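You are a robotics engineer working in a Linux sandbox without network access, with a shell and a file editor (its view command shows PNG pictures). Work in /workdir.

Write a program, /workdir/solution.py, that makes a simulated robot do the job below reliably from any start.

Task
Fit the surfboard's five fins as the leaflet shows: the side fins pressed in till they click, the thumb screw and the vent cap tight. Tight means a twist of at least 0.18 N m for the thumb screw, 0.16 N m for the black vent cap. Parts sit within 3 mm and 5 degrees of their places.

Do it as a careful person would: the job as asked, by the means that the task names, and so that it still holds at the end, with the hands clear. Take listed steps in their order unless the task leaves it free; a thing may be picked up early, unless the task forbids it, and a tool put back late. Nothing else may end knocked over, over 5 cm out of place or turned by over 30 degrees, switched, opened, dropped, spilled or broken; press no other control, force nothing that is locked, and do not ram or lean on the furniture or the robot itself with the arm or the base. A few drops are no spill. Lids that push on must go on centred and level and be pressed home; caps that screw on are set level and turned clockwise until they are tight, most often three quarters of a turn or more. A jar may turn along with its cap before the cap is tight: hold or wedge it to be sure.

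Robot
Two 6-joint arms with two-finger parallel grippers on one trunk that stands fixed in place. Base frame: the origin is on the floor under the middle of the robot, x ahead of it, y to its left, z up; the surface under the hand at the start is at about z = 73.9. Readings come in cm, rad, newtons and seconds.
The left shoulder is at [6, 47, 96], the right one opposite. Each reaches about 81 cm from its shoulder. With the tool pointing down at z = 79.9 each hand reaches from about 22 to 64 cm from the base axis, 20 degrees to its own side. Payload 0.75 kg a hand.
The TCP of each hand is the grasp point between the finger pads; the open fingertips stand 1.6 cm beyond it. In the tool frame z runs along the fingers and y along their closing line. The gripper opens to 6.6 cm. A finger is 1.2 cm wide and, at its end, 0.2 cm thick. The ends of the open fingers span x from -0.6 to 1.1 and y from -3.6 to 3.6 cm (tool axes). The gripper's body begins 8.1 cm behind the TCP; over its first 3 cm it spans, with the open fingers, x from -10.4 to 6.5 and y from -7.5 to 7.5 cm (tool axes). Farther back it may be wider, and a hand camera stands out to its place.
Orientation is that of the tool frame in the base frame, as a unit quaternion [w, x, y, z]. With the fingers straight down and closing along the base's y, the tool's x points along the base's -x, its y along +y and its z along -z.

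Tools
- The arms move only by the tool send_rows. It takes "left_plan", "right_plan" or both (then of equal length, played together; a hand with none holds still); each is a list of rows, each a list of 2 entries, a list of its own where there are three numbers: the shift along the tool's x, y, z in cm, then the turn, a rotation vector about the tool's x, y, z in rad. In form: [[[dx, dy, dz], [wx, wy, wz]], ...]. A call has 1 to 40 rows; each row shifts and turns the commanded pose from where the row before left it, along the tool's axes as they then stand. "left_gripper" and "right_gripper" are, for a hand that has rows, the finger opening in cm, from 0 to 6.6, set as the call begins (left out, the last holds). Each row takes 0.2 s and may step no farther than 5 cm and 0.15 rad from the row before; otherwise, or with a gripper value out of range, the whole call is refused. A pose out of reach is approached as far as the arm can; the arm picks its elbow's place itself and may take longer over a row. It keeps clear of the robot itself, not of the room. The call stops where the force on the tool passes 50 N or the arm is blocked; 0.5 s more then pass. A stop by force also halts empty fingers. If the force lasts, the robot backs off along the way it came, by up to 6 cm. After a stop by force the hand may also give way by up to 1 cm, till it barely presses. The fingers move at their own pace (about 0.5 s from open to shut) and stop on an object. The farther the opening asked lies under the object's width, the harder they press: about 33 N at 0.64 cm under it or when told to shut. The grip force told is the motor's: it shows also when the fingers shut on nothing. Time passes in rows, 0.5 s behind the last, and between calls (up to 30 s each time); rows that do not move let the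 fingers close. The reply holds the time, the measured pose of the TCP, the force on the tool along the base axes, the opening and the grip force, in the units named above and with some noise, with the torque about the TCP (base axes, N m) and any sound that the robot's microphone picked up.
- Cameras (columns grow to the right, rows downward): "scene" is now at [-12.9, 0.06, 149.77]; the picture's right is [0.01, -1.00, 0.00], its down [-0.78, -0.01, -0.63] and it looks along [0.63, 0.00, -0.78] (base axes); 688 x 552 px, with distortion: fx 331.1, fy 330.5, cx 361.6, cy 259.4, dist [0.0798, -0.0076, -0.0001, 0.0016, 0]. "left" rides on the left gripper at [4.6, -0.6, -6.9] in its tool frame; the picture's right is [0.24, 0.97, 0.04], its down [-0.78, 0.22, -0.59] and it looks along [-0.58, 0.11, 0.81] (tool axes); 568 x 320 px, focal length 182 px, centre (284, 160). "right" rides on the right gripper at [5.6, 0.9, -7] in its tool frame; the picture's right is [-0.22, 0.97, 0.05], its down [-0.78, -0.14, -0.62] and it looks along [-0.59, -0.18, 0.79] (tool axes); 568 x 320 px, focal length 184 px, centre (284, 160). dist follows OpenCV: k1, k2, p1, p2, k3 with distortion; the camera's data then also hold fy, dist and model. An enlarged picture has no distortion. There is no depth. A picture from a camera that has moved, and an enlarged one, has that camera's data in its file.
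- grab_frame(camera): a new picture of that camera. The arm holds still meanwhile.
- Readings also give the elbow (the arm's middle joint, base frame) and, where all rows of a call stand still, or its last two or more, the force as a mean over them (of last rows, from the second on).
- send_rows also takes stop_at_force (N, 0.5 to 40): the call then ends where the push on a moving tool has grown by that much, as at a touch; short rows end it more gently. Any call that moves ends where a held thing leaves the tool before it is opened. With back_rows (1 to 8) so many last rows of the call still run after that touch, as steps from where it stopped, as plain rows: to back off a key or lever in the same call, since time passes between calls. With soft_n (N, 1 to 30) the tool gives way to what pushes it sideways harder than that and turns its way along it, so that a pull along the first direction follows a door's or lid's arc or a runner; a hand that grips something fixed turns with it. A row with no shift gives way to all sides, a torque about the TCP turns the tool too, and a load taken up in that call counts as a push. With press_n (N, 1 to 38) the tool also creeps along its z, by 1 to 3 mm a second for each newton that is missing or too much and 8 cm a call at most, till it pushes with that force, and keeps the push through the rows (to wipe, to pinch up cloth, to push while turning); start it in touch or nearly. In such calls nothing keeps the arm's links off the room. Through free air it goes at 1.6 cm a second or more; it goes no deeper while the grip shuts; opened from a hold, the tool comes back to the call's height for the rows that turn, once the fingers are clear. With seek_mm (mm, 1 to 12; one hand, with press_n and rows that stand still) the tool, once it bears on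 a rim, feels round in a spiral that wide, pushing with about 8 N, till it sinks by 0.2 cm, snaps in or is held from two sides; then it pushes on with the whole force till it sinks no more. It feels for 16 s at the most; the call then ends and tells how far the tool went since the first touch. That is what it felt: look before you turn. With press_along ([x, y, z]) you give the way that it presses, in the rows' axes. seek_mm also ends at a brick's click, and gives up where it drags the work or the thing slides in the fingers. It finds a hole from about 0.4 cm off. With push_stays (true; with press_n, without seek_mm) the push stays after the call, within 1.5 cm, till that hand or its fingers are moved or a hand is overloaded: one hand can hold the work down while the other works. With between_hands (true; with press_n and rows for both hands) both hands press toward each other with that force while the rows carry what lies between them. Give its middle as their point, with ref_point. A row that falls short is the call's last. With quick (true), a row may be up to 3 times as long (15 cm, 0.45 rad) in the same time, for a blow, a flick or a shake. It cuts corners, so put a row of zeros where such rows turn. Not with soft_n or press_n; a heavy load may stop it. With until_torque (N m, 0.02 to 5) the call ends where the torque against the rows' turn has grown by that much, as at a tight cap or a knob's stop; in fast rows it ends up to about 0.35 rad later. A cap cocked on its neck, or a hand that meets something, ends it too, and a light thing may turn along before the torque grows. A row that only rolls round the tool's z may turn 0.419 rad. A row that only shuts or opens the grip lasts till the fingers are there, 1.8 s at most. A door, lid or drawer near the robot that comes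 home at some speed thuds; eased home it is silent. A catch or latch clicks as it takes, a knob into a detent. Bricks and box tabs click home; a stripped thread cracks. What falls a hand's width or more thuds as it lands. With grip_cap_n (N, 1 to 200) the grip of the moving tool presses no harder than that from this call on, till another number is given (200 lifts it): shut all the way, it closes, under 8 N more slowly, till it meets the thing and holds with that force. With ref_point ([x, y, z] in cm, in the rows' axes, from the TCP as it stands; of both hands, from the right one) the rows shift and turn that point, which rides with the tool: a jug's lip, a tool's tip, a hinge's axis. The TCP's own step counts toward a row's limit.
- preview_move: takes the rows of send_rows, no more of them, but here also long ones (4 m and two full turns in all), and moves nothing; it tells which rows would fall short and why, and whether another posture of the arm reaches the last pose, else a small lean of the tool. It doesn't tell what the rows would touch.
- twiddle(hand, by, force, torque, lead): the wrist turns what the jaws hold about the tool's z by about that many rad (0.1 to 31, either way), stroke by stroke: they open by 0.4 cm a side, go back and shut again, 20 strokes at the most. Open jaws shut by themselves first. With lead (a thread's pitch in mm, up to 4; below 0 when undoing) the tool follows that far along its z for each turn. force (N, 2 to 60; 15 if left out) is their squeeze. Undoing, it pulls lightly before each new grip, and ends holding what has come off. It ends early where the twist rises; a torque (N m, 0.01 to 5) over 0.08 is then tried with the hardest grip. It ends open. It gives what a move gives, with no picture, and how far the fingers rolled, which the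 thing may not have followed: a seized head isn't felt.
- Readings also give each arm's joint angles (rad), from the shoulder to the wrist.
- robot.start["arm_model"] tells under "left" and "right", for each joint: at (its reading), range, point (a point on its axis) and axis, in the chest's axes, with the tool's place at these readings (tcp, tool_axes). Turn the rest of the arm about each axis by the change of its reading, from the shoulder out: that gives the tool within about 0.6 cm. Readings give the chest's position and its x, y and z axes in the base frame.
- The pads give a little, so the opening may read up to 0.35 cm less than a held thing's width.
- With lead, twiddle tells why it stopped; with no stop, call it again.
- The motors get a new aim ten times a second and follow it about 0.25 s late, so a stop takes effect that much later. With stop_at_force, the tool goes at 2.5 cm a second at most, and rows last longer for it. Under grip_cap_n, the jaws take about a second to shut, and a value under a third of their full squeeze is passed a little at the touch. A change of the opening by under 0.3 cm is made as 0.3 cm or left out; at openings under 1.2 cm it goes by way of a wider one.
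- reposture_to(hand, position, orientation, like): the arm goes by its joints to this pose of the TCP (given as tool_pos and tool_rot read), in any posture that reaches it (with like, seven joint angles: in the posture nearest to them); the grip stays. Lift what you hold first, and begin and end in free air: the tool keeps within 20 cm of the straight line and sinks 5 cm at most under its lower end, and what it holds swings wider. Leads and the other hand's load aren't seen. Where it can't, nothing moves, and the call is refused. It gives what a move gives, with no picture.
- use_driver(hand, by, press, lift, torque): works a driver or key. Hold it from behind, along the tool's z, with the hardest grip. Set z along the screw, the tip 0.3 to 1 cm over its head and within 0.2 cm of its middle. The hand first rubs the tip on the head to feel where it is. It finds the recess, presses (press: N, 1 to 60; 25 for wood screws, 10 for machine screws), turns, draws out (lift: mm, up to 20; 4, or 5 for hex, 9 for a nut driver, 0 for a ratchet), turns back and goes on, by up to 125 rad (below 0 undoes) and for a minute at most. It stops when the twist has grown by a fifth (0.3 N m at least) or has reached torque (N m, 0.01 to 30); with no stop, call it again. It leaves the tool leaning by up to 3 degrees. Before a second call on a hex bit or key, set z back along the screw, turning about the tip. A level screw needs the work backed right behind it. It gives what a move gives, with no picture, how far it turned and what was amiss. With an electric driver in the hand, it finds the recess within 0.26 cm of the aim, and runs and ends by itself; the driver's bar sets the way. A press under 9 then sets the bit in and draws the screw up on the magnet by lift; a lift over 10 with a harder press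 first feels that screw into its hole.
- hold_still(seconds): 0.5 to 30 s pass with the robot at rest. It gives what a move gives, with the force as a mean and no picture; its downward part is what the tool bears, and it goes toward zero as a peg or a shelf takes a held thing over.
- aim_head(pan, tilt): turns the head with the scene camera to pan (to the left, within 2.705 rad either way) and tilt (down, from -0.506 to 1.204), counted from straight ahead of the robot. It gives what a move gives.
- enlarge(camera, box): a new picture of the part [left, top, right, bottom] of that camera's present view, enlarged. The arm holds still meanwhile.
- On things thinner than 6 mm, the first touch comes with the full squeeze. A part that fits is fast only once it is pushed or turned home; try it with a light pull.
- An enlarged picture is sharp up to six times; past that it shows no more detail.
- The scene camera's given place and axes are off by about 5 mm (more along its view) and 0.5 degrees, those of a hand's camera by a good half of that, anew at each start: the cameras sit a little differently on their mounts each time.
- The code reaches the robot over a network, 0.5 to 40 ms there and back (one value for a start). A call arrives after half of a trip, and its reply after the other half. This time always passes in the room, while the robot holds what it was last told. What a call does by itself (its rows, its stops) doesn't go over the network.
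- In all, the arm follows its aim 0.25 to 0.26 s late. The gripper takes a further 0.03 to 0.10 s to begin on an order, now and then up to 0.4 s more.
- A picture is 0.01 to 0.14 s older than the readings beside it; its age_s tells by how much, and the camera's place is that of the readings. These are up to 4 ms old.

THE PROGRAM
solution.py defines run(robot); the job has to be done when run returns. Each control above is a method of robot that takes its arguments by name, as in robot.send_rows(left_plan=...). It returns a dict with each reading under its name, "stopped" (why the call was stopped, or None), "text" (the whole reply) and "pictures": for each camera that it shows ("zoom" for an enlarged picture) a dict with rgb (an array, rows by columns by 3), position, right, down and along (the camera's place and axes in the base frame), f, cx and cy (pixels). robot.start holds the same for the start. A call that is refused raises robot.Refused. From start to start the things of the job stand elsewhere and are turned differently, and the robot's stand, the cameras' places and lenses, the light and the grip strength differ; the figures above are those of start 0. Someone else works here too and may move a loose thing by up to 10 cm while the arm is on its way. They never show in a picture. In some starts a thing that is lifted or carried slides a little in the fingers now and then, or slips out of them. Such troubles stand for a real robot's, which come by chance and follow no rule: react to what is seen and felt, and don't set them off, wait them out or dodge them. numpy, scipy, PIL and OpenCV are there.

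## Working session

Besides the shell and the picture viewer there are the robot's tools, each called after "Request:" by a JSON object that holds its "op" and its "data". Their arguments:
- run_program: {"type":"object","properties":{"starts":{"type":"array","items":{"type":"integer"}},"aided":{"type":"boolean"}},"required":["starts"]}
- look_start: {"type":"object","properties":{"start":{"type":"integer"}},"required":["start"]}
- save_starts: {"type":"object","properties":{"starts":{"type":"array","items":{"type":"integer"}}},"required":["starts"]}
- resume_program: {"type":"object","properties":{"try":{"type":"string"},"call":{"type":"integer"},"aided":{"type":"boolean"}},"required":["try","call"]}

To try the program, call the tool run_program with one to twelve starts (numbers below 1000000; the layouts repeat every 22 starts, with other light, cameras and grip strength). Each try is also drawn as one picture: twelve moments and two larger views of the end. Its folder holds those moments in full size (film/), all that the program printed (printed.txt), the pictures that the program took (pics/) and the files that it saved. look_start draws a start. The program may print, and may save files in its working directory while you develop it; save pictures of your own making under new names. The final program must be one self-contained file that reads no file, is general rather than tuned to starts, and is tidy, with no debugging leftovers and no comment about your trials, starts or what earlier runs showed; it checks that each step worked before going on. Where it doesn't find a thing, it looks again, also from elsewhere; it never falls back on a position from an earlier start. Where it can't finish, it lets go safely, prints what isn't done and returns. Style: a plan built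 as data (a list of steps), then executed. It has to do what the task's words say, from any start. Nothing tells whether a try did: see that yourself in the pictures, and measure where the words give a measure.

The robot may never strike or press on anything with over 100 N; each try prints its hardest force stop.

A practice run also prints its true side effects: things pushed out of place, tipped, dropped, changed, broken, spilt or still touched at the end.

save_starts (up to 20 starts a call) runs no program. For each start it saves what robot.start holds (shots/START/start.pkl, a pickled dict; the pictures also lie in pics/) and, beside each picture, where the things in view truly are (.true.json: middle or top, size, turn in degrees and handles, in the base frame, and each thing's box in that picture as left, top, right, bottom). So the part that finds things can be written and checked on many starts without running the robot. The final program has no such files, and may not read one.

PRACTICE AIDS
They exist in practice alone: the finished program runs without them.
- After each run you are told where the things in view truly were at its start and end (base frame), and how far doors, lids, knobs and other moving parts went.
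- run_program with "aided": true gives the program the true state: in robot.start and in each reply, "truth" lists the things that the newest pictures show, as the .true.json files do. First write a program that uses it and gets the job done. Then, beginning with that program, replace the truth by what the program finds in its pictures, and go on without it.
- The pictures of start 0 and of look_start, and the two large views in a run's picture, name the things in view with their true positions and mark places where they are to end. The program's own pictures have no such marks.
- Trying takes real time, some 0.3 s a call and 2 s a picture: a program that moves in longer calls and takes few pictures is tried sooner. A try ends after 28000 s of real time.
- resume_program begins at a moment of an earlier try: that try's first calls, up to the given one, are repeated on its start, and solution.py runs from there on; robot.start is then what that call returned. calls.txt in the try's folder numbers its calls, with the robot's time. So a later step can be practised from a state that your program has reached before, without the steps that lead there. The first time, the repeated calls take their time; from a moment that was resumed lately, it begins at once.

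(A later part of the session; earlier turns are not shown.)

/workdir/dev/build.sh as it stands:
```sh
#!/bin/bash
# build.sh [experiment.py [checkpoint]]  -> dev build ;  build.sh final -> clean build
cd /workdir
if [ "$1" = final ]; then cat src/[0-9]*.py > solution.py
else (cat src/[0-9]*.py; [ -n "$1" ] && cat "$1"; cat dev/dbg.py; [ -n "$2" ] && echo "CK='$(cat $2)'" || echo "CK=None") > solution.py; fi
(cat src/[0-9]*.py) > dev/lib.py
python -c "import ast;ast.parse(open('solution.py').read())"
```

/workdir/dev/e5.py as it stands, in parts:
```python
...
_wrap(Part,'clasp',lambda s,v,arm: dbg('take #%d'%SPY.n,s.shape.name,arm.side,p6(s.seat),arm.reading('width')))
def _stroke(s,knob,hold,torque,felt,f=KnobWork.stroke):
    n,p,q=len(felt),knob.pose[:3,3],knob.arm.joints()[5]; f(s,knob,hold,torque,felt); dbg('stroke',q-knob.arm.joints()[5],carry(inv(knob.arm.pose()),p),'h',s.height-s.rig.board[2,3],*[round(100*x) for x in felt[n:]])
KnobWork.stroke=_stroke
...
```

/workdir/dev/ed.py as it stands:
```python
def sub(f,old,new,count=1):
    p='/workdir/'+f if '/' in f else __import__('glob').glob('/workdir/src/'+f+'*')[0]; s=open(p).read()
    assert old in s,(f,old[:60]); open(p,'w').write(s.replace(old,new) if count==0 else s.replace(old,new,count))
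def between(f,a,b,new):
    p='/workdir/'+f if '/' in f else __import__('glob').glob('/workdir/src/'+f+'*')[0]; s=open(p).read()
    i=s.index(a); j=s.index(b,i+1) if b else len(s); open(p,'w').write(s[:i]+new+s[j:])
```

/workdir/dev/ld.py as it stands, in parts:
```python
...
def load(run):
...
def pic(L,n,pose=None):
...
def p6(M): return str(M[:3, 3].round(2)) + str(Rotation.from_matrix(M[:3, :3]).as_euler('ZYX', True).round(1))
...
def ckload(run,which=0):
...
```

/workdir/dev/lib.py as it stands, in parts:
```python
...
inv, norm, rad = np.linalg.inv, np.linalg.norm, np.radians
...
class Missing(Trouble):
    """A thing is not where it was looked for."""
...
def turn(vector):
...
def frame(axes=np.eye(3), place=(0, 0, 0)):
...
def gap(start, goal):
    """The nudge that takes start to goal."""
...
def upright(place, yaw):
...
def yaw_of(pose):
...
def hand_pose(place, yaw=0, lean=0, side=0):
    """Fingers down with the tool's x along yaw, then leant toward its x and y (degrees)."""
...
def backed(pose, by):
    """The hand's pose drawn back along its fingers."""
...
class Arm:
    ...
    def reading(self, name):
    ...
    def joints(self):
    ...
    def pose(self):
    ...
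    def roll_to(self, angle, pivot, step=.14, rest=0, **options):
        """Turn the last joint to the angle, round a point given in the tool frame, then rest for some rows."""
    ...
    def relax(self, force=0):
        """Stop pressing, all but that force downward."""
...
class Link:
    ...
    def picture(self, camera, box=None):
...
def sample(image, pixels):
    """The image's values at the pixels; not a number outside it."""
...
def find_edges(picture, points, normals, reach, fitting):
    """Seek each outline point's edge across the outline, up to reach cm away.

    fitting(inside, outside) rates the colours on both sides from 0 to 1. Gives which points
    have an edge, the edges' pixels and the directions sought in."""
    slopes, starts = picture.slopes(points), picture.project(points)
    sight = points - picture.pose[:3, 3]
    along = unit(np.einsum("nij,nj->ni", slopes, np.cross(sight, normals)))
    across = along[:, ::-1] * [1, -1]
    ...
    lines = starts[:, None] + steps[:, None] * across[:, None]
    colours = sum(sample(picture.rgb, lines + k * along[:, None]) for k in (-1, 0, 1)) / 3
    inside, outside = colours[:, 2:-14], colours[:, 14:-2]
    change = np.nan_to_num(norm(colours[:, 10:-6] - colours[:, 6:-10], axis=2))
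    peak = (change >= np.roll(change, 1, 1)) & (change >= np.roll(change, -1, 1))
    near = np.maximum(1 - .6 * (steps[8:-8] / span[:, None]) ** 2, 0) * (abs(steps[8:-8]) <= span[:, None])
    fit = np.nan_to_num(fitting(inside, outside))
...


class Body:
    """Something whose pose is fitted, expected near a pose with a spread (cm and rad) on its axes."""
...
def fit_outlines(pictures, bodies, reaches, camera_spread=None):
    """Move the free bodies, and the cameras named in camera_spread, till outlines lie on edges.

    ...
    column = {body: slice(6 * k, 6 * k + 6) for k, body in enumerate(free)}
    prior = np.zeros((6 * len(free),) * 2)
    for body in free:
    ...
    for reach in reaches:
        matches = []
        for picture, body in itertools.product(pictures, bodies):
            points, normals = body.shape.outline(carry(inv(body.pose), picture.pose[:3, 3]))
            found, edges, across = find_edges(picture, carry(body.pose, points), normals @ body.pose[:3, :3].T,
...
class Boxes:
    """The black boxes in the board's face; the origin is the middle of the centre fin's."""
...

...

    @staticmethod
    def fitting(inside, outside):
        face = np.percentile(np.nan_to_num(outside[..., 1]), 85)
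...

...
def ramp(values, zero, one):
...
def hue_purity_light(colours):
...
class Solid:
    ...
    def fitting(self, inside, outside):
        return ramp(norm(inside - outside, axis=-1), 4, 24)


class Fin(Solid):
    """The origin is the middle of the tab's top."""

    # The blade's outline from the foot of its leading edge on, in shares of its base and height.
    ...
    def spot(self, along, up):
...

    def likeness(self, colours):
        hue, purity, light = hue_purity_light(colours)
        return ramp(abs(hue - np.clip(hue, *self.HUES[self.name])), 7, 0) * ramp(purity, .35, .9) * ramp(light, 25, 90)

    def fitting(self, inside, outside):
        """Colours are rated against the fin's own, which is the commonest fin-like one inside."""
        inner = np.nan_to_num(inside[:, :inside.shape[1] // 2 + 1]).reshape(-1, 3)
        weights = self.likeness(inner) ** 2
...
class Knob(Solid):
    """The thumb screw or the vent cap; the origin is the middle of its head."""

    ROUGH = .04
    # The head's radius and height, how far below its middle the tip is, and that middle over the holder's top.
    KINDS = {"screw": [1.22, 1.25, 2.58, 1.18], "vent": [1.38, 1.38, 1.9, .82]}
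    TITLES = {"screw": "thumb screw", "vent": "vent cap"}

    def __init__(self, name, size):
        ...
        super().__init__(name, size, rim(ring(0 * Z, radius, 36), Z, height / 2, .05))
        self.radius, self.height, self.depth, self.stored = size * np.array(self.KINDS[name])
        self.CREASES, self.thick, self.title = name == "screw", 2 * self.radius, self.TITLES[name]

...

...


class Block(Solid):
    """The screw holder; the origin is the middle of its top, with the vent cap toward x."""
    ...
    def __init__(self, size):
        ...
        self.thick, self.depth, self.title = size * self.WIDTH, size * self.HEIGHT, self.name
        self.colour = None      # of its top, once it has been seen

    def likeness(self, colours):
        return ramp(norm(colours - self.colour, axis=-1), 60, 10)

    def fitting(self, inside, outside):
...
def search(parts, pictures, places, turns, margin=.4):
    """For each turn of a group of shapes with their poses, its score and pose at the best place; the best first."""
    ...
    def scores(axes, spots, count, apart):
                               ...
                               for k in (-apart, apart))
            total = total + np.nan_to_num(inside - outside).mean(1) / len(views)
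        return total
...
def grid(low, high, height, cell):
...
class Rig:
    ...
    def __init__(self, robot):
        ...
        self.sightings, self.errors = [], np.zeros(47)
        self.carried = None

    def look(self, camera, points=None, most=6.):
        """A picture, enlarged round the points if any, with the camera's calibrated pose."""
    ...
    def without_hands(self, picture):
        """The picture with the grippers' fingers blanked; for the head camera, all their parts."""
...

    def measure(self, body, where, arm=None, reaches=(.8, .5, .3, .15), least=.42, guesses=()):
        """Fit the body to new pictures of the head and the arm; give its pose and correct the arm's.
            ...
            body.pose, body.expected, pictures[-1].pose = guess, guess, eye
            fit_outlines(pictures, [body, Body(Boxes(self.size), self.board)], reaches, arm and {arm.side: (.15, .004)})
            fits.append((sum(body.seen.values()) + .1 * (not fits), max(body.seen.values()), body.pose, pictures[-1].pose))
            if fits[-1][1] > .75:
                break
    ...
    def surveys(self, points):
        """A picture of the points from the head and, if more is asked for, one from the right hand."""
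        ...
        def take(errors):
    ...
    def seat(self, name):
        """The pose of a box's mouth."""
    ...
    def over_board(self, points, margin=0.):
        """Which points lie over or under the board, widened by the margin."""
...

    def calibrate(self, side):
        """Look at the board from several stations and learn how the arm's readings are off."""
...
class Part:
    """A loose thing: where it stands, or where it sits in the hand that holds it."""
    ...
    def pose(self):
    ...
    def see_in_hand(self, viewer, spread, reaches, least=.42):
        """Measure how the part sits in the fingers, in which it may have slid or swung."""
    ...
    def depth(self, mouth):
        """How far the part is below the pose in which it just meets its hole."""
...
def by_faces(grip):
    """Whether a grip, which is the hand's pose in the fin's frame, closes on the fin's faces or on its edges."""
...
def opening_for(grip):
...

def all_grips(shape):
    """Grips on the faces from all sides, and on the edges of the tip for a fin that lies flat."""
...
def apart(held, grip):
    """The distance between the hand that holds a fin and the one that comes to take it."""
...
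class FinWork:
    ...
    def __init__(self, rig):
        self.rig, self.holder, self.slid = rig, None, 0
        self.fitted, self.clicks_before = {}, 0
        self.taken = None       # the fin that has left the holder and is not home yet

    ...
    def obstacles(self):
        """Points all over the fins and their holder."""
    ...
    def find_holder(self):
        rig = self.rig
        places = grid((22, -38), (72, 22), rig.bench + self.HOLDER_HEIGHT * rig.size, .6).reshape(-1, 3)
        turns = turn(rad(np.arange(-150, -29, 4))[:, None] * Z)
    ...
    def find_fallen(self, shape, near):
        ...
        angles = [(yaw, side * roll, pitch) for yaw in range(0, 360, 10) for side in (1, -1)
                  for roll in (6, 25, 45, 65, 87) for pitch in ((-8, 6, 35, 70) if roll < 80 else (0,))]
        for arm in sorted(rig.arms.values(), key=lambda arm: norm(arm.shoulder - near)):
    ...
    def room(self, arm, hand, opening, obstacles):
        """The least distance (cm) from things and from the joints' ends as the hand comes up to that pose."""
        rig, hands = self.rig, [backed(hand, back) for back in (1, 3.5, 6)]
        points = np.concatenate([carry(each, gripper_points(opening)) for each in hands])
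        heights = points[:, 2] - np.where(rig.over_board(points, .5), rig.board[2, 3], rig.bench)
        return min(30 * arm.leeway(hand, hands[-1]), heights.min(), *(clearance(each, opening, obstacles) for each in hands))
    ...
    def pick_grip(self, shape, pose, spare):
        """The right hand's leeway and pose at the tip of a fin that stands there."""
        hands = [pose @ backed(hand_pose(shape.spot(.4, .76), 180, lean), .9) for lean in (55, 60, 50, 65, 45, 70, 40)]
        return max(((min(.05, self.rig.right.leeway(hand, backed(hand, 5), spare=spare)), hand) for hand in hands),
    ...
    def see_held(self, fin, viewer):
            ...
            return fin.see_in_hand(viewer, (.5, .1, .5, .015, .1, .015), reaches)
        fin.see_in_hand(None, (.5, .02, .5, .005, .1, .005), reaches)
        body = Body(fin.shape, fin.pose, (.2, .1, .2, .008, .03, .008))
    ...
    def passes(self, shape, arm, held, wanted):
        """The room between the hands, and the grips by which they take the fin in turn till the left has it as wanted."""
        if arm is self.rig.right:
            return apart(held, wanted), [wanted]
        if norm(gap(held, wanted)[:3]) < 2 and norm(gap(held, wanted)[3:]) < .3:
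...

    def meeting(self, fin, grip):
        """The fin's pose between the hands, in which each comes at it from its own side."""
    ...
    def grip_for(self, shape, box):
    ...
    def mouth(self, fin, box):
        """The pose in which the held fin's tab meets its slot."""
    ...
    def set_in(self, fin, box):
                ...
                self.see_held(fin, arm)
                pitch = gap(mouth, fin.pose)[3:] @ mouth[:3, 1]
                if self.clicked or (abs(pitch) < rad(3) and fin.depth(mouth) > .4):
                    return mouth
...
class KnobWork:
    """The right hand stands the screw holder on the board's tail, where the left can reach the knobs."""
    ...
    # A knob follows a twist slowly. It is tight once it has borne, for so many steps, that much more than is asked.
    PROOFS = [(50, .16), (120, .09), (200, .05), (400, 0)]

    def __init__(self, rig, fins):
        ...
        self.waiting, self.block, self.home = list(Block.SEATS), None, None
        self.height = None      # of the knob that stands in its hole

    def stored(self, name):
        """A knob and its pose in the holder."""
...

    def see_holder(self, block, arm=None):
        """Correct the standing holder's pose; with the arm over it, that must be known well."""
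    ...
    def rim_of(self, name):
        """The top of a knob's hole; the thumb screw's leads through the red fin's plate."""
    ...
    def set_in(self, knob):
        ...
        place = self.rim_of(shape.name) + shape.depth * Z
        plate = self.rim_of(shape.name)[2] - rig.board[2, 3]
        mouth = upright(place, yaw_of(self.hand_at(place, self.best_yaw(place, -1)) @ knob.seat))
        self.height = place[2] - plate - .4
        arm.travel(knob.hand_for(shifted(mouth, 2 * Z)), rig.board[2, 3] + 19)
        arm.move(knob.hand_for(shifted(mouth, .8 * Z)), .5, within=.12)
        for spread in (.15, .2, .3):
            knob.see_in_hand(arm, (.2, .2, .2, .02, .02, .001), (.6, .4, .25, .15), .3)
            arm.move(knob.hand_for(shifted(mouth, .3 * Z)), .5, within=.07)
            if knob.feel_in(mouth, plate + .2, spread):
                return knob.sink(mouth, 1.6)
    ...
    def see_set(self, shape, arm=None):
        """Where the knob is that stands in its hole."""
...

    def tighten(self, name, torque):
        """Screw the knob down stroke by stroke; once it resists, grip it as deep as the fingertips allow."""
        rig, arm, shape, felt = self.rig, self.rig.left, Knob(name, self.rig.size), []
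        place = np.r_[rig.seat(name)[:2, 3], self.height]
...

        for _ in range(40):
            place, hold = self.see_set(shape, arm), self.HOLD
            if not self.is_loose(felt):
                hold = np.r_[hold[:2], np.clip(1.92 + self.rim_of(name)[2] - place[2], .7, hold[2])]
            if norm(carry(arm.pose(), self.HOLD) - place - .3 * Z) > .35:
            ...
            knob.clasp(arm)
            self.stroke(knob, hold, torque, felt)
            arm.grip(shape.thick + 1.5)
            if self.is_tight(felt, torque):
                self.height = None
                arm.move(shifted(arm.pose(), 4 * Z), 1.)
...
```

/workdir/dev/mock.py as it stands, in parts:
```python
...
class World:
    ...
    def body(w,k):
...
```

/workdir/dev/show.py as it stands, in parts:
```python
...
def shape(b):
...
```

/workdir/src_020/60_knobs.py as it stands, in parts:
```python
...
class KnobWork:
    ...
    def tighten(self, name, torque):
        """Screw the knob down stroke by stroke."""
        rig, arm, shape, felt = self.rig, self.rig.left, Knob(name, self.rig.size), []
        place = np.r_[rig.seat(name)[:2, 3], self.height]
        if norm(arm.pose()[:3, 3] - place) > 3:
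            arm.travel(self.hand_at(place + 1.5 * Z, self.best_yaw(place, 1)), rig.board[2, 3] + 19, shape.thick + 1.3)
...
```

View /workdir/pics/a.png

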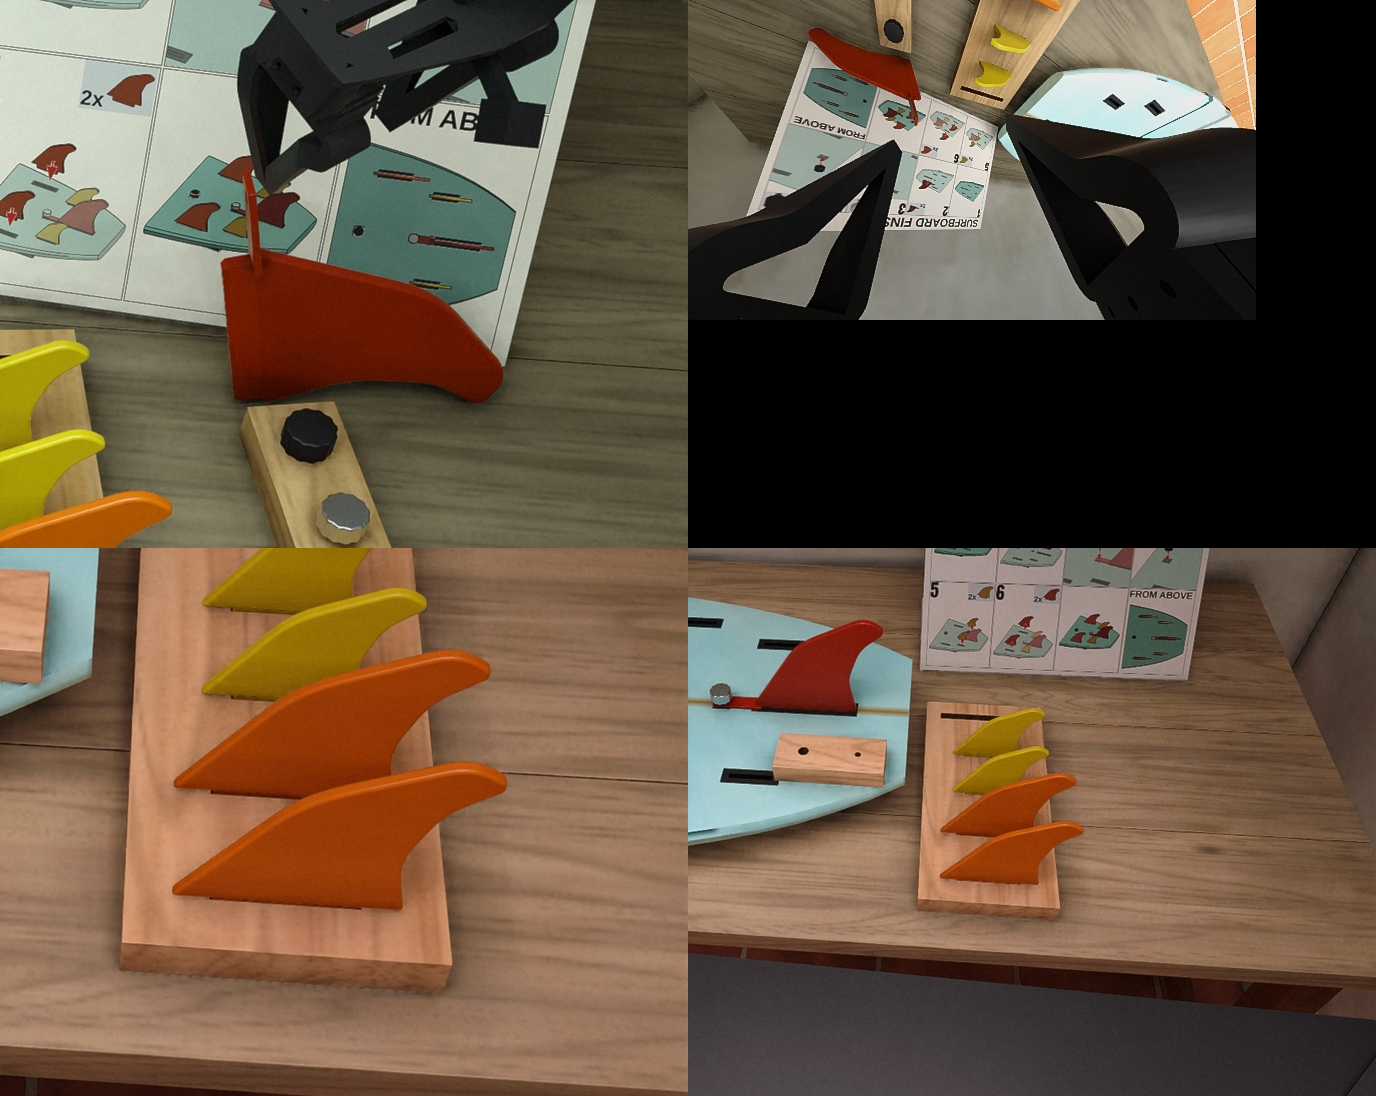

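```bash
cd /workdir; cp -r src src_039; cd dev; cp lib.py lib_old.py; python - <<'E'
from ed import *
sub('30','''    colours = sum(sample(picture.rgb, lines + k * along[:, None]) for k in (-1, 0, 1)) / 3
''','''    before, middle, after = (sample(picture.rgb, lines + k * along[:, None]) for k in (-1, 0, 1))
    colours, lengthwise = (before + middle + after) / 3, after - before
''')
sub('30','''    peak = (change >= np.roll(change, 1, 1)) & (change >= np.roll(change, -1, 1))
''','''    aslant = norm(lengthwise[:, 9:-7] + lengthwise[:, 7:-9], axis=2) / 2 > .6 * change + 3
    peak = (change >= np.roll(change, 1, 1)) & (change >= np.roll(change, -1, 1)) & ~aslant
''')
E
./build.sh dev/e5.py; cat > u2.py <<'E'
from ld import *
import lib,lib_old,glob,sys,collections
new=lib.find_edges; R=collections.defaultdict(list)
ds=sorted(sum((glob.glob('/workdir/runs/%s_start*'%a) for a in ('036','037','039')),[]))[int(sys.argv[1])::2]
for d in ds:
    run=d.split('/')[-1]; L=load(run); r=ckload(run)[0]; by={}; cnt=collections.Counter()
    for f in L['fits']: by.setdefault(f['n'],f)
    for n,f in by.items():
        b=f['bodies'][0]; sh={'Boxes':lambda:Boxes(b[2]),'Block':lambda:Block(b[2]),'Knob':lambda:Knob(b[1],b[2]),'Fin':lambda:Fin(b[1].strip('!'),b[2],'!' in b[1])}[b[0]]()
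        st=[x[2] for x in L['log'][:n] if x[0]=='send_rows'][-1]; r.link.state=st
        key=(b[0] if b[0]!='Knob' else b[1])+'!'*('!' in b[1]),''.join(p[1][0] for p in f['pics']),f['reaches'][0],None if b[5] is None else b[5][0]
        cnt[key]+=1
        if cnt[key]>6 or max(b[6].values())<.3: continue
        res=[]
        for fe in (lib_old.find_edges,new):
            lib.find_edges=fe; ps=[]
            for m,c,before,after in f['pics']:
                p=pic(L,m,before)
                if c!='scene': a=r.arms[c]; a.local=np.zeros(6); a.local=gap(a.pose(),before@inv(a.eye)); r.without_hands(p)
                ps.append(p)
            B=Body(sh,b[3],b[5]); fit_outlines(ps,[B]+[Body(Boxes(x[2]),x[3]) for x in f['bodies'][1:]],f['reaches'],f['cs']); res.append(B)
        R[key].append((max(res[0].seen.values()),max(res[1].seen.values()),norm(gap(res[0].pose,res[1].pose)[:3]),run,n))
pickle.dump(dict(R),open('u2_%s.pkl'%sys.argv[1],'wb'))
E
cat > u3.py <<'E'
import pickle,numpy as np
A,B=[pickle.load(open('u2_%d.pkl'%i,'rb')) for i in (0,1)]
for k in sorted({*A,*B},key=str):
    v=A.get(k,[])+B.get(k,[]); M=np.array([x[:3] for x in v]); w=v[M[:,1].argmin()]; z=v[M[:,2].argmax()]
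    print(*k,len(v),*[np.percentile(M[:,i],q).round(2) for i,q in ((0,[0,10,50]),(1,[0,10,50]),(2,[90,100]))],w[3][:3]+w[3][9:],w[4],z[3][:3]+z[3][9:],z[4])
E
export OMP_NUM_THREADS=1; python u2.py 0 & python u2.py 1; wait; python u3.py
```

```text
Block s 1.2 0.5 197 [0.36 0.89 0.95] [0.32 0.88 0.94] [0.   0.01] 03638 156 03638 156
Block sr 0.5 0.15 148 [0.4  0.53 0.79] [0.36 0.49 0.76] [0.01 0.09] 03638 132 03972 167
Block sr 0.8 0.5 63 [0.49 0.56 0.65] [0.47 0.56 0.63] [0.02 0.17] 03984 172 03769 669
Boxes l 1 None 208 [0.5  0.63 0.75] [0.5  0.63 0.75] [0. 0.] 03984 11 03632 7
Boxes ll 1 None 64 [0.48 0.6  0.71] [0.48 0.59 0.71] [0. 0.] 03777 19 03637 19
Boxes rr 1 None 216 [0.41 0.57 0.73] [0.41 0.57 0.73] [0. 0.] 03984 37 03632 28
Boxes s 1 2.0 36 [0.97 0.98 0.99] [0.97 0.98 0.99] [0. 0.] 03771 5 03660 7
Fin! s 0.8 0.6 208 [0.53 0.61 0.76] [0.5  0.62 0.75] [0.01 0.15] 03986 138 03986 998
Fin! s 1.2 0.1 162 [0.73 0.84 0.87] [0.72 0.83 0.86] [0.03 0.15] 03985 802 03987 944
Fin! sr 0.8 0.6 190 [0.59 0.69 0.79] [0.57 0.67 0.76] [0.02 0.09] 03663 793 03984 698
Fin s 1.8 0.5 54 [0.55 0.57 0.86] [0.52 0.55 0.83] [0.01 0.02] 03985 789 03984 109
Fin sl 0.2 0.2 54 [0.55 0.57 0.86] [0.52 0.55 0.84] [0.01 0.03] 03987 937 03981 819
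Fin sl 1.8 0.5 190 [0.52 0.58 0.82] [0.52 0.58 0.8 ] [0.01 0.19] 03777 135 03777 135
Fin sl 1.8 1.0 3 [0.37 0.39 0.47] [0.4  0.4  0.41] [0.39 0.44] 03981 925 03981 909
Fin sr 1.8 0.5 2 [0.78 0.78 0.79] [0.75 0.75 0.76] [1.23 1.37] 03772 1218 03772 1214
Fin sr 1.8 1.0 3 [0.92 0.92 0.93] [0.9 0.9 0.9] [0. 0.] 03983 99 03983 83
screw s 0.6 0.4 35 [0.85 0.91 0.96] [0.76 0.87 0.91] [0.   0.01] 03667 159 03667 159
screw sl 0.5 0.03 208 [0.42 0.87 0.93] [0.29 0.8  0.85] [0.01 0.07] 03988 254 03988 237
screw sl 0.6 0.2 35 [0.58 0.65 0.72] [0.43 0.53 0.61] [0.02 0.06] 03988 203 03632 231
screw sl 0.6 0.4 105 [0.78 0.89 0.94] [0.74 0.81 0.89] [0.01 0.04] 03667 163 03665 175
vent s 0.6 0.4 32 [1. 1. 1.] [0.97 1.   1.  ] [0. 0.] 03667 474 03779 513
vent sl 0.5 0.03 128 [0.31 0.64 0.74] [0.31 0.64 0.72] [0. 0.] 03980 553 03768 535
vent sl 0.6 0.2 32 [0.47 0.5  0.6 ] [0.47 0.5  0.57] [0.01 0.01] 03667 503 03667 503
vent sl 0.6 0.4 96 [1. 1. 1.] [0.97 1.   1.  ] [0. 0.] 03632 588 03987 634
```

```bash
cd /workdir; cat > dev/q5.py <<'E'
import glob,re,pickle,numpy as np
for d in sorted(glob.glob('/workdir/runs/0[23]*_start*')):
    try: t=open(d+'/out.txt').read()
    except: continue
    if d.split('/')[-1][:3] in('035','038','034'): continue
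    for m in re.finditer(r"#(\d+) send_rows \['stopped in row (\d+) \((\w+) hand\): the held thing",t):
        n=int(m.group(1)); tk=re.findall(r'^take #(\d+) (\w+)',t[:m.start()],re.M); st=re.findall(r'^STEP #\d+ (.*)',t[:m.start()],re.M)
        L=pickle.load(open(d+'/log.pkl','rb'))['log']; s=m.group(3); 
        print(d.split('/')[-1],tk[-1:],st[-1:] and st[-1][:14],s,n,'row',m.group(2),'/',len(L[n-1][1][s+'_plan']),'z',tk and L[int(tk[-1][0])-1][2][s+'_tool_pos'][2],L[n-1][2][s+'_tool_pos'][2],'DONE' in t)
V=[[float(x) for x in re.findall(r'-?\d+\.\d*',l)[:6]] for d in glob.glob('/workdir/runs/03[679]_*') for l in open(d+'/out.txt') if 'holder slid' in l]
print(len(V),np.percentile(V,[0,5,50,95,100],axis=0).round(2))
E
python dev/q5.py; for k in "screw holder" "red right" "yellow right" "orange right"; do echo $k $(cat runs/0{2?,30,31,32,33,36,37,39}_*/out.txt | grep -c "^take.* $k"); done
```

```text
020_start19 [('176', 'screw')] bring the scre right 177 row 7 / 8 z 76.56 79.29 True
033_start35 [('89', 'red')] set the red ce right 92 row 5 / 9 z 85.78 96.0 False
036_start37 [('136', 'screw')] bring the scre right 138 row 8 / 23 z 76.14 84.44 False
036_start38 [('143', 'screw')] bring the scre right 144 row 7 / 7 z 76.84 79.92 False
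036_start38 [('1018', 'screw')] put the screw  right 1021 row 13 / 40 z 86.02 94.02 False
036_start60 [('605', 'screw')] put the screw  right 607 row 6 / 6 z 85.92 94.32 True
036_start63 [('141', 'screw')] bring the scre right 143 row 8 / 12 z 77.1 88.67 True
039_start72 [('653', 'screw')] put the screw  right 654 row 7 / 7 z 86.44 89.68 False
039_start81 [('159', 'screw')] bring the scre right 160 row 7 / 8 z 76.53 79.2 False
039_start83 [('64', 'red')] set the red ce right 68 row 4 / 9 z 87.47 95.66 False
63 [[-0.27 -0.25 -0.3  -4.2  -4.7  -1.2 ]
 [-0.16 -0.17 -0.1  -0.5  -1.63 -0.3 ]
 [-0.04  0.    0.03  0.1   0.1   0.1 ]
 [ 0.26  0.24  0.33  0.9   3.28  0.79]
 [ 0.64  0.38  0.58  1.4   8.6   0.8 ]]
screw holder 126
red right 59
yellow right 98
orange right 113
```

```bash
cd /workdir/dev; python - <<'E'
from ed import *
# landmarks and locating the hand
sub('40','''        self.carried = None

    def look''','''        self.carried = None     # the part that a hand is taking somewhere
        self.fitted = {}        # the fins' shapes, by the box that they stand in

    def look''')
sub('40','''    def measure(self''','''    def landmarks(self):
        return [Body(Boxes(self.size), self.board), *(Body(shape, self.seat(box)) for box, shape in self.fitted.items())]

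    def locate(self, arm):
        """Correct the pose of a hand over the board by what its camera shows of that."""
        arm.local = np.zeros(6)
        picture = self.without_hands(self.look(arm.side))
        fit_outlines([picture], self.landmarks(), (1.5, 1, .6, .3, .15), {arm.side: (.25, .01)})
        arm.local = gap(arm.pose(), picture.pose @ inv(arm.eye))

    def measure(self''')
sub('40','''            fit_outlines(pictures, [body, Body(Boxes(self.size), self.board)], reaches, arm and {arm.side: (.15, .004)})
            fits.append((sum(body.seen.values()) + .1 * (not fits), max(body.seen.values()), body.pose, pictures[-1].pose))
            if fits[-1][1] > .75:''','''            fit_outlines(pictures, [body, *self.landmarks()], reaches, arm and {arm.side: (.15, .004)})
            shares = list(body.seen.values())
            fits.append((np.mean(shares) + .1 * (not fits), max(shares), body.pose, pictures[-1].pose))
            if max(shares) > .72:''')
sub('30','''        for picture, body in itertools.product(pictures, bodies):
            points''','''        for picture, body in pairs:
            points''')
sub('30','''    prior = np.zeros((6''','''    pairs = [(p, body) for p, body in itertools.product(pictures, bodies) if body in column or p.camera in cameras]
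    prior = np.zeros((6''')
sub('50','''        self.fitted, self.clicks_before = {}, 0
''','''        self.fitted, self.clicks_before = rig.fitted, 0
''')
sub('50','''        fin.see_in_hand(None, (.5, .02''','''        self.rig.locate(viewer)
        fin.see_in_hand(None, (.5, .02''')
sub('50','''                pitch = gap(mouth, fin.pose)[3:] @ mouth[:3, 1]
                if self.clicked or (abs(pitch) < rad(3) and fin.depth(mouth) > .4):''','''                _, beside, _, _, pitch, _ = gap(frame(), inv(mouth) @ fin.pose)
                if self.clicked or (abs(beside) < .25 and abs(pitch) < rad(3) and fin.depth(mouth) > .4):''')
# block search by edges
sub('37','''        self.colour = None      # of its top, once it has been seen

    def likeness(self, colours):
        return ramp(norm(colours - self.colour, axis=-1), 60, 10)
''','''
    def likeness(self, colours):
        return colours

    def standing_out(self, inside, outside):
        return self.fitting(inside, outside) * ramp(hue_purity_light(inside)[1], .8, .6)
''')
sub('37','''        return ramp(norm(inside - outside, axis=-1), 4, 24)
''','''        return ramp(norm(inside - outside, axis=-1), 4, 24)

    def standing_out(self, inside, outside):
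        """Rate an outline by the likenesses on its two sides."""
        return inside - outside
''')
sub('37','np.nan_to_num(inside - outside).mean(1)','np.nan_to_num(shape.standing_out(inside, outside)).mean(1)')
E
./build.sh dev/e5.py; cat > u4.py <<'E'
from ld import *
import glob,sys,time
ds=sorted(sum((glob.glob('/workdir/runs/%s_start*'%a) for a in ('037','039')),[]))[int(sys.argv[1])::2]
for d in ds:
    run=d.split('/')[-1]; L=load(run); rig=ckload(run)[0]
    F=[f for f in L['fits'] if f['bodies'][0][0]=='Block']
    if not F: continue
    g=[f for f in F if f['bodies'][0][6]['scene']>.6][0]; cases=[(F[0]['n']-1,g['bodies'][0][4])]
    if run=='039_start72': cases.append((663,[f for f in F if f['n']<654][-1]['bodies'][0][4]))
    for n,T in cases:
        rig.link.state=[x[2] for x in L['log'][:n] if x[0]=='send_rows'][-1]; p=rig.without_hands(pic(L,n,rig.head)); shape=Block(rig.size); t=time.time()
        places=grid((22,-50),(74,30),rig.bench+shape.depth,.5).reshape(-1,3); places[rig.over_board(places),2]=rig.board[2,3]+shape.depth
        G=sorted([search([(shape,frame())],[p],places,turn(rad(first+np.arange(0,20,5))[:,None]*Z),.3)[0] for first in range(0,180,20)],key=lambda g:-g[0])
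        print(run[-2:],n,*['%.2f%s'%(s,'*' if norm(gap(P,T)[:3])<1.3 else '') for s,P in G[:5]],'%.0fs'%(time.time()-t))
E
export OMP_NUM_THREADS=1; python u4.py 0 >o0.txt & python u4.py 1; wait; cat o0.txt
```

```text
69 129 0.99* 0.79* 0.76 0.74 0.74 1s
71 122 1.00* 0.95* 0.74 0.74 0.71 1s
73 122 0.92* 0.70 0.66 0.64 0.62 1s
75 130 0.85* 0.81* 0.75* 0.74 0.67 1s
77 147 0.97* 0.82* 0.74 0.73 0.68 1s
79 158 0.76* 0.74 0.72 0.69* 0.69 1s
80 154 0.99* 0.77* 0.73 0.73 0.71 1s
82 132 0.97* 0.89* 0.77 0.75* 0.74 1s
84 146 0.89* 0.81* 0.76 0.75 0.73 1s
86 139 0.93* 0.83* 0.83* 0.79 0.76 1s
88 132 0.97* 0.97* 0.74* 0.74 0.73 1s
90 136 0.93* 0.91* 0.81 0.78 0.75 1s
68 134 0.97* 0.92* 0.75 0.74 0.72 1s
70 151 0.90* 0.88 0.77* 0.73 0.71 1s
72 152 0.95* 0.77* 0.75 0.75 0.67 1s
74 129 0.94* 0.82* 0.70 0.69* 0.65 1s
76 147 0.98* 0.83* 0.80 0.79 0.72 1s
78 121 0.96* 0.79* 0.73 0.70 0.70* 1s
72 154 0.94* 0.77* 0.76 0.72 0.67 1s
72 663 0.97* 0.76* 0.71 0.68 0.62 1s
81 141 0.96* 0.86* 0.77 0.77 0.76* 1s
85 128 0.95* 0.84 0.78 0.75 0.71* 1s
87 130 0.87* 0.75* 0.71* 0.70 0.64 1s
89 133 0.87* 0.84* 0.73 0.72 0.70 1s
```

```bash
cd /workdir/dev; python - <<'E'
from ed import *
sub('40','''    def calibrate(self, side):''','''    def ground(self, points, margin=0.):
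        """The height of the board or the bench at each of the points."""
        return np.where(self.over_board(points, margin), self.board[2, 3], self.bench)

    def calibrate(self, side):''')
sub('50','''        rig, hands = self.rig, [backed(hand, back) for back in (1, 3.5, 6)]''','''        hands = [backed(hand, back) for back in (1, 3.5, 6)]''')
sub('50','''np.where(rig.over_board(points, .5), rig.board[2, 3], rig.bench)''','''self.rig.ground(points, .5)''')
between('60','''        rig = self.rig
        if self.block:''','''    def see_holder''','''        rig, shape = self.rig, Block(self.rig.size)
        if self.block:
            last = self.block.pose
            with contextlib.suppress(Missing):
                below = upright(np.r_[last[:2, 3], rig.ground(last[:3, 3]) + shape.depth], yaw_of(last))
                return self.see_holder(Part(rig, shape, below))
        places = grid((22, -50), (74, 30), 0, .5).reshape(-1, 3)
        places[:, 2] = rig.ground(places) + shape.depth
        parts = [(shape, frame()), *map(self.stored, self.waiting)]
        yaws = rad(np.arange(0, 360, 5)) if self.waiting else yaw_of(self.block.pose) + rad(np.arange(-90, 90, 5))
        for picture in rig.surveys(places):
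            for _, pose in search(parts, [picture], places, turn(yaws[:, None] * Z), .3)[:8]:
                with contextlib.suppress(Missing):
                    return self.see_holder(Part(rig, shape, pose))
        raise Missing("the screw holder is not to be seen")

''')
# knob entry depth
sub('37','''    # The head's radius and height, how far below its middle the tip is, and that middle over the holder's top.
    KINDS = {"screw": [1.22, 1.25, 2.58, 1.18], "vent": [1.38, 1.38, 1.9, .82]}''','''    # The head's radius and height, how far below its middle the tip is, that middle's height over
    # the holder's top, and how far the tip goes into its hole before the thread begins.
    KINDS = {"screw": [1.22, 1.25, 2.58, 1.18, .97], "vent": [1.38, 1.38, 1.9, .82, .73]}''')
sub('37','self.depth, self.stored = size','self.depth, self.stored, self.entry = size')
sub('60','''        plate = self.rim_of(shape.name)[2] - rig.board[2, 3]
''','')
sub('60','self.height = place[2] - plate - .4','self.height, self.felt = place[2] - shape.entry, []')
sub('60','''        for spread in (.15, .2, .3):
''','''        for spread, short in ((.15, .25), (.2, .3), (.3, .35)):
            rig.locate(arm)
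''')
sub('60','plate + .2, spread','shape.entry - short, spread')
# tightening
sub('60','''    PROOFS = [(50, .16), (120, .09), (200, .05), (400, 0)]''','''    PROOFS = [(50, .16), (120, .1), (200, .06), (300, .02)]''')
sub('60','''        self.height = None      # of the knob that stands in its hole
''','''        self.height = None      # of the knob that stands in its hole
        self.felt = []          # the torques that it has borne, step by step
''')
between('60','''    @staticmethod
    def is_loose''','''    def tighten''','''    def is_loose(self):
        return max(self.felt[-5 if len(self.felt) < 30 else -25:], default=0) < .1

    def is_tight(self, torque):
        borne = np.sort(np.convolve([0, *self.felt], np.ones(8) / 8))[::-1]
        return any(borne[:count].sum() / count > torque + margin for count, margin in self.PROOFS)

    def stroke(self, knob, hold, torque):
        """Turn the held knob clockwise: fast till it resists, then in small steps whose torques are noted."""
        arm, end, felt = knob.arm, knob.arm.low[5] + .05, self.felt
        arm.relax(2 * self.is_loose())
        if self.is_loose() and arm.roll_to(end, hold, .1, until_torque=.09):
            return
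        place, step = knob.pose[:3, 3], .04
        for count in range(60):
            arm.roll_to(arm.command[5] - step, hold, rest=5)
            felt.append(arm.reading("ft_torque")[2])
            step = np.clip((min(max(felt[-12:]) + .07, torque + .26) - felt[-1]) / 6, 0, .04)
            wandered, loose = norm(knob.pose[:3, 3] - place) > .25, count > 5 and self.is_loose()
            if wandered or loose or arm.command[5] < end or self.is_tight(torque):
                return

''')
sub('60','''        """Screw the knob down stroke by stroke; once it resists, grip it as deep as the fingertips allow."""
        rig, arm, shape, felt = self.rig, self.rig.left, Knob(name, self.rig.size), []''','''        """Screw the knob down stroke by stroke.

        Once it resists, it is gripped as deep as the fingertips allow, and where they slip, with other parts of the pads."""
        rig, arm, shape = self.rig, self.rig.left, Knob(name, self.rig.size)''')
sub('60','''        for _ in range(40):
            place, hold = self.see_set(shape, arm), self.HOLD
            if not self.is_loose(felt):
                hold = np.r_[hold[:2], np.clip(1.92 + self.rim_of(name)[2] - place[2], .7, hold[2])]''','''        for count in range(24):
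            place, hold = self.see_set(shape, arm), self.HOLD.copy()
            if not self.is_loose():
                hold[0] += .3 * (count % 2) * (len(self.felt) > 150)
                hold[2] = np.clip(1.92 + self.rim_of(name)[2] - place[2], .7, hold[2])''')
sub('60','self.stroke(knob, hold, torque, felt)','self.stroke(knob, hold, torque)')
sub('60','if self.is_tight(felt, torque):\n                self.height','if self.is_tight(torque):\n                self.height')
sub('dev/e5.py','''def _stroke(s,knob,hold,torque,felt,f=KnobWork.stroke):
    n,p,q=len(felt),knob.pose[:3,3],knob.arm.joints()[5]; f(s,knob,hold,torque,felt);''','''def _stroke(s,knob,hold,torque,f=KnobWork.stroke):
    felt=s.felt; n,p,q=len(felt),knob.pose[:3,3],knob.arm.joints()[5]; f(s,knob,hold,torque);''')
# three passes
between('50','''        if arm is self.rig.right:
            return apart''','''    def meeting''','''        if arm is self.rig.right and apart(held, wanted) > .3:
            return apart(held, wanted), [wanted]
        if arm is self.rig.left and norm(gap(held, wanted)[:3]) < 2 and norm(gap(held, wanted)[3:]) < .3:
            return np.inf, []
        last = [wanted] if arm is self.rig.left else [tip_grip(shape), wanted]
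        choices = ((min(apart(held, grip), apart(grip, last[0])), [grip, *last]) for grip in all_grips(shape) if by_faces(grip))
        return max(choices, key=lambda choice: choice[0])

''')
sub('50','''def all_grips(shape):''','''def tip_grip(shape, lean=55):
    return backed(hand_pose(shape.spot(.4, .76), 180, lean), .9)


def all_grips(shape):''')
sub('50','''[pose @ backed(hand_pose(shape.spot(.4, .76), 180, lean), .9) for lean''','''[pose @ tip_grip(shape, lean) for lean''')
sub('50','(-8, 6, 35, 70)','(-8, 6, 35, 70, 100)')
E
./build.sh dev/e5.py; cat > u5.py <<'E'
from ld import *
import time
for size in (.92,1,1.07):
  for name in ('red','orange','yellow'):
    s=Fin(name,size); print(size,name,np.array([[apart(tip_grip(s,a),backed(hand_pose(s.spot(.03,.43),0,b),.9)) for b in (30,35,50)] for a in (40,45,55,70)]).round(1).tolist())
r,w,k,_=ckload('039_start83',-1); L=load('039_start83'); f=[f for f in L['fits'] if f['n']==83][0]; P=f['bodies'][0][4]; print(p6(P))
r.fitted=w.fitted; w.holder=[f for f in L['fits'] if f['n']<64][-1]['bodies'][0][4]@frame(place=-12*r.size*Y); w.taken=1; s=Fin('red',r.size); wanted=w.grip_for(s,'centre'); ob=w.obstacles()
for arm,g in itertools.product(r.arms.values(),all_grips(s)):
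    room=w.room(arm,P@g,opening_for(g),ob)
    if room>0: e,ps=w.passes(s,arm,g,wanted); print(arm.side,p6(g),'%.1f %.1f'%(room,e),len(ps),p6(ps[0]))
E
python u5.py
```

```text
0.92 red [[3.1, 3.4, 3.9], [3.1, 3.4, 4.0], [3.2, 3.5, 4.1], [3.4, 3.7, 4.1]]
0.92 orange [[2.3, 2.5, 3.0], [2.3, 2.6, 3.1], [2.4, 2.7, 3.2], [2.6, 2.9, 3.2]]
0.92 yellow [[1.2, 1.4, 1.8], [1.2, 1.4, 1.8], [1.3, 1.5, 2.0], [1.5, 1.7, 1.9]]
1 red [[3.6, 3.8, 4.4], [3.6, 3.9, 4.5], [3.7, 4.0, 4.6], [3.9, 4.2, 4.6]]
1 orange [[2.7, 2.9, 3.4], [2.7, 3.0, 3.5], [2.8, 3.1, 3.6], [3.0, 3.3, 3.6]]
1 yellow [[1.5, 1.7, 2.1], [1.5, 1.7, 2.2], [1.6, 1.8, 2.3], [1.8, 2.0, 2.3]]
1.07 red [[4.0, 4.3, 4.9], [4.0, 4.3, 5.0], [4.1, 4.4, 5.1], [4.3, 4.6, 5.1]]
1.07 orange [[3.1, 3.3, 3.8], [3.1, 3.4, 3.9], [3.2, 3.5, 4.0], [3.4, 3.7, 4.0]]
1.07 yellow [[1.8, 2.0, 2.4], [1.8, 2.0, 2.5], [1.9, 2.1, 2.6], [2.1, 2.3, 2.6]]
[ 55.6  -18.64  80.87][-85.1  75.4  -0.8]
right [ 4.69  0.   10.74][  0. -15. 180.] 2.4 9.4 3 [-2.23  0.    1.08][180.  15.   0.]
right [ 4.4   0.   10.61][  0. -35. 180.] 3.3 9.4 3 [-2.23  0.    1.08][180.  15.   0.]
right [ 4.18  0.   10.38][  0. -55. 180.] 3.6 8.0 3 [-2.98  0.    1.21][-0. 35. -0.]
right [ 4.05  0.   10.1 ][  0. -75. 180.] 3.9 6.4 3 [3.84 0.   1.21][180.  35.   0.]
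right [ 4.11  0.   10.25][180.  65. 180.] 3.9 6.4 3 [3.84 0.   1.21][180.  35.   0.]
right [ 4.28  0.   10.5 ][180.  45. 180.] 3.8 8.7 3 [-3.2   0.    1.43][-0. 55.  0.]
right [ 4.54  0.   10.68][180.  25. 180.] 2.7 9.3 3 [-1.94  0.    1.21][180.  35.   0.]
right [0.14 0.   6.45][  0. -15. 180.] 5.7 3.6 3 [-1.94  0.    1.21][180.  35.   0.]
right [-0.15  0.    6.32][  0. -35. 180.] 6.6 3.6 3 [-1.94  0.    1.21][180.  35.   0.]
right [-0.37  0.    6.1 ][  0. -55. 180.] 6.9 3.5 3 [2.81 0.   1.21][-0. 35. -0.]
right [-0.5   0.    5.82][  0. -75. 180.] 7.3 3.2 3 [3.09 0.   1.08][-0. 15.  0.]
right [-0.53  0.    5.5 ][180. -85.   0.] 1.6 3.3 3 [3.84 0.   1.21][180.  35.   0.]
right [-0.45  0.    5.96][180.  65. 180.] 7.2 3.2 3 [2.81 0.   1.21][-0. 35. -0.]
right [-0.27  0.    6.22][180.  45. 180.] 7.1 3.4 3 [2.81 0.   1.21][-0. 35. -0.]
right [-0.01  0.    6.4 ][180.  25. 180.] 6.0 3.4 3 [2.81 0.   1.21][-0. 35. -0.]
right [0.29 0.   6.48][180.   5. 180.] 0.9 3.5 3 [2.81 0.   1.21][-0. 35. -0.]
right [-2.69  0.    2.82][  0. -15. 180.] 7.1 4.3 3 [ 3.7  -0.    1.13][ -0. -25.  -0.]
right [-2.98  0.    2.68][  0. -35. 180.] 8.5 4.1 3 [ 3.4  -0.    1.05][-0. -5.  0.]
right [-3.2   0.    2.46][  0. -55. 180.] 8.8 4.3 3 [ 3.4  -0.    1.05][-0. -5.  0.]
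right [-3.33  0.    2.18][  0. -75. 180.] 6.6 4.5 3 [ 3.4  -0.    1.05][-0. -5.  0.]
right [-3.28  0.    2.33][180.  65. 180.] 8.5 4.5 3 [ 3.4  -0.    1.05][-0. -5.  0.]
right [-3.1   0.    2.58][180.  45. 180.] 8.9 4.6 3 [ 3.7  -0.    1.13][ -0. -25.  -0.]
right [-2.84  0.    2.76][180.  25. 180.] 7.8 4.8 3 [ 3.7  -0.    1.13][ -0. -25.  -0.]
right [2.69 0.   2.58][180.  45. 180.] 3.3 1.4 3 [-1.94  0.    1.21][180.  35.   0.]
```

```bash
cd /workdir && ls && wc -l src/* && cat dev/u5.py && cat dev/build.sh
```

```text
dev
pics
runs
shots
solution.py
src
src_019
src_020
src_033
src_037
src_039
start0
survey
   78 src/10_geom.py
  303 src/20_arm.py
  157 src/30_picture.py
   44 src/35_board.py
  192 src/37_shapes.py
  238 src/40_rig.py
   93 src/45_part.py
  371 src/50_fins.py
  261 src/60_knobs.py
   57 src/70_plan.py
 1794 total
from ld import *
import time
for size in (.92,1,1.07):
  for name in ('red','orange','yellow'):
    s=Fin(name,size); print(size,name,np.array([[apart(tip_grip(s,a),backed(hand_pose(s.spot(.03,.43),0,b),.9)) for b in (30,35,50)] for a in (40,45,55,70)]).round(1).tolist())
r,w,k,_=ckload('039_start83',-1); L=load('039_start83'); f=[f for f in L['fits'] if f['n']==83][0]; P=f['bodies'][0][4]; print(p6(P))
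r.fitted=w.fitted; w.holder=[f for f in L['fits'] if f['n']<64][-1]['bodies'][0][4]@frame(place=-12*r.size*Y); w.taken=1; s=Fin('red',r.size); wanted=w.grip_for(s,'centre'); ob=w.obstacles()
for arm,g in itertools.product(r.arms.values(),all_grips(s)):
    room=w.room(arm,P@g,opening_for(g),ob)
    if room>0: e,ps=w.passes(s,arm,g,wanted); print(arm.side,p6(g),'%.1f %.1f'%(room,e),len(ps),p6(ps[0]))
#!/bin/bash
# build.sh [experiment.py [checkpoint]]  -> dev build ;  build.sh final -> clean build
cd /workdir
if [ "$1" = final ]; then cat src/[0-9]*.py > solution.py
else (cat src/[0-9]*.py; [ -n "$1" ] && cat "$1"; cat dev/dbg.py; [ -n "$2" ] && echo "CK='$(cat $2)'" || echo "CK=None") > solution.py; fi
(cat src/[0-9]*.py) > dev/lib.py
python -c "import ast;ast.parse(open('solution.py').read())"
```

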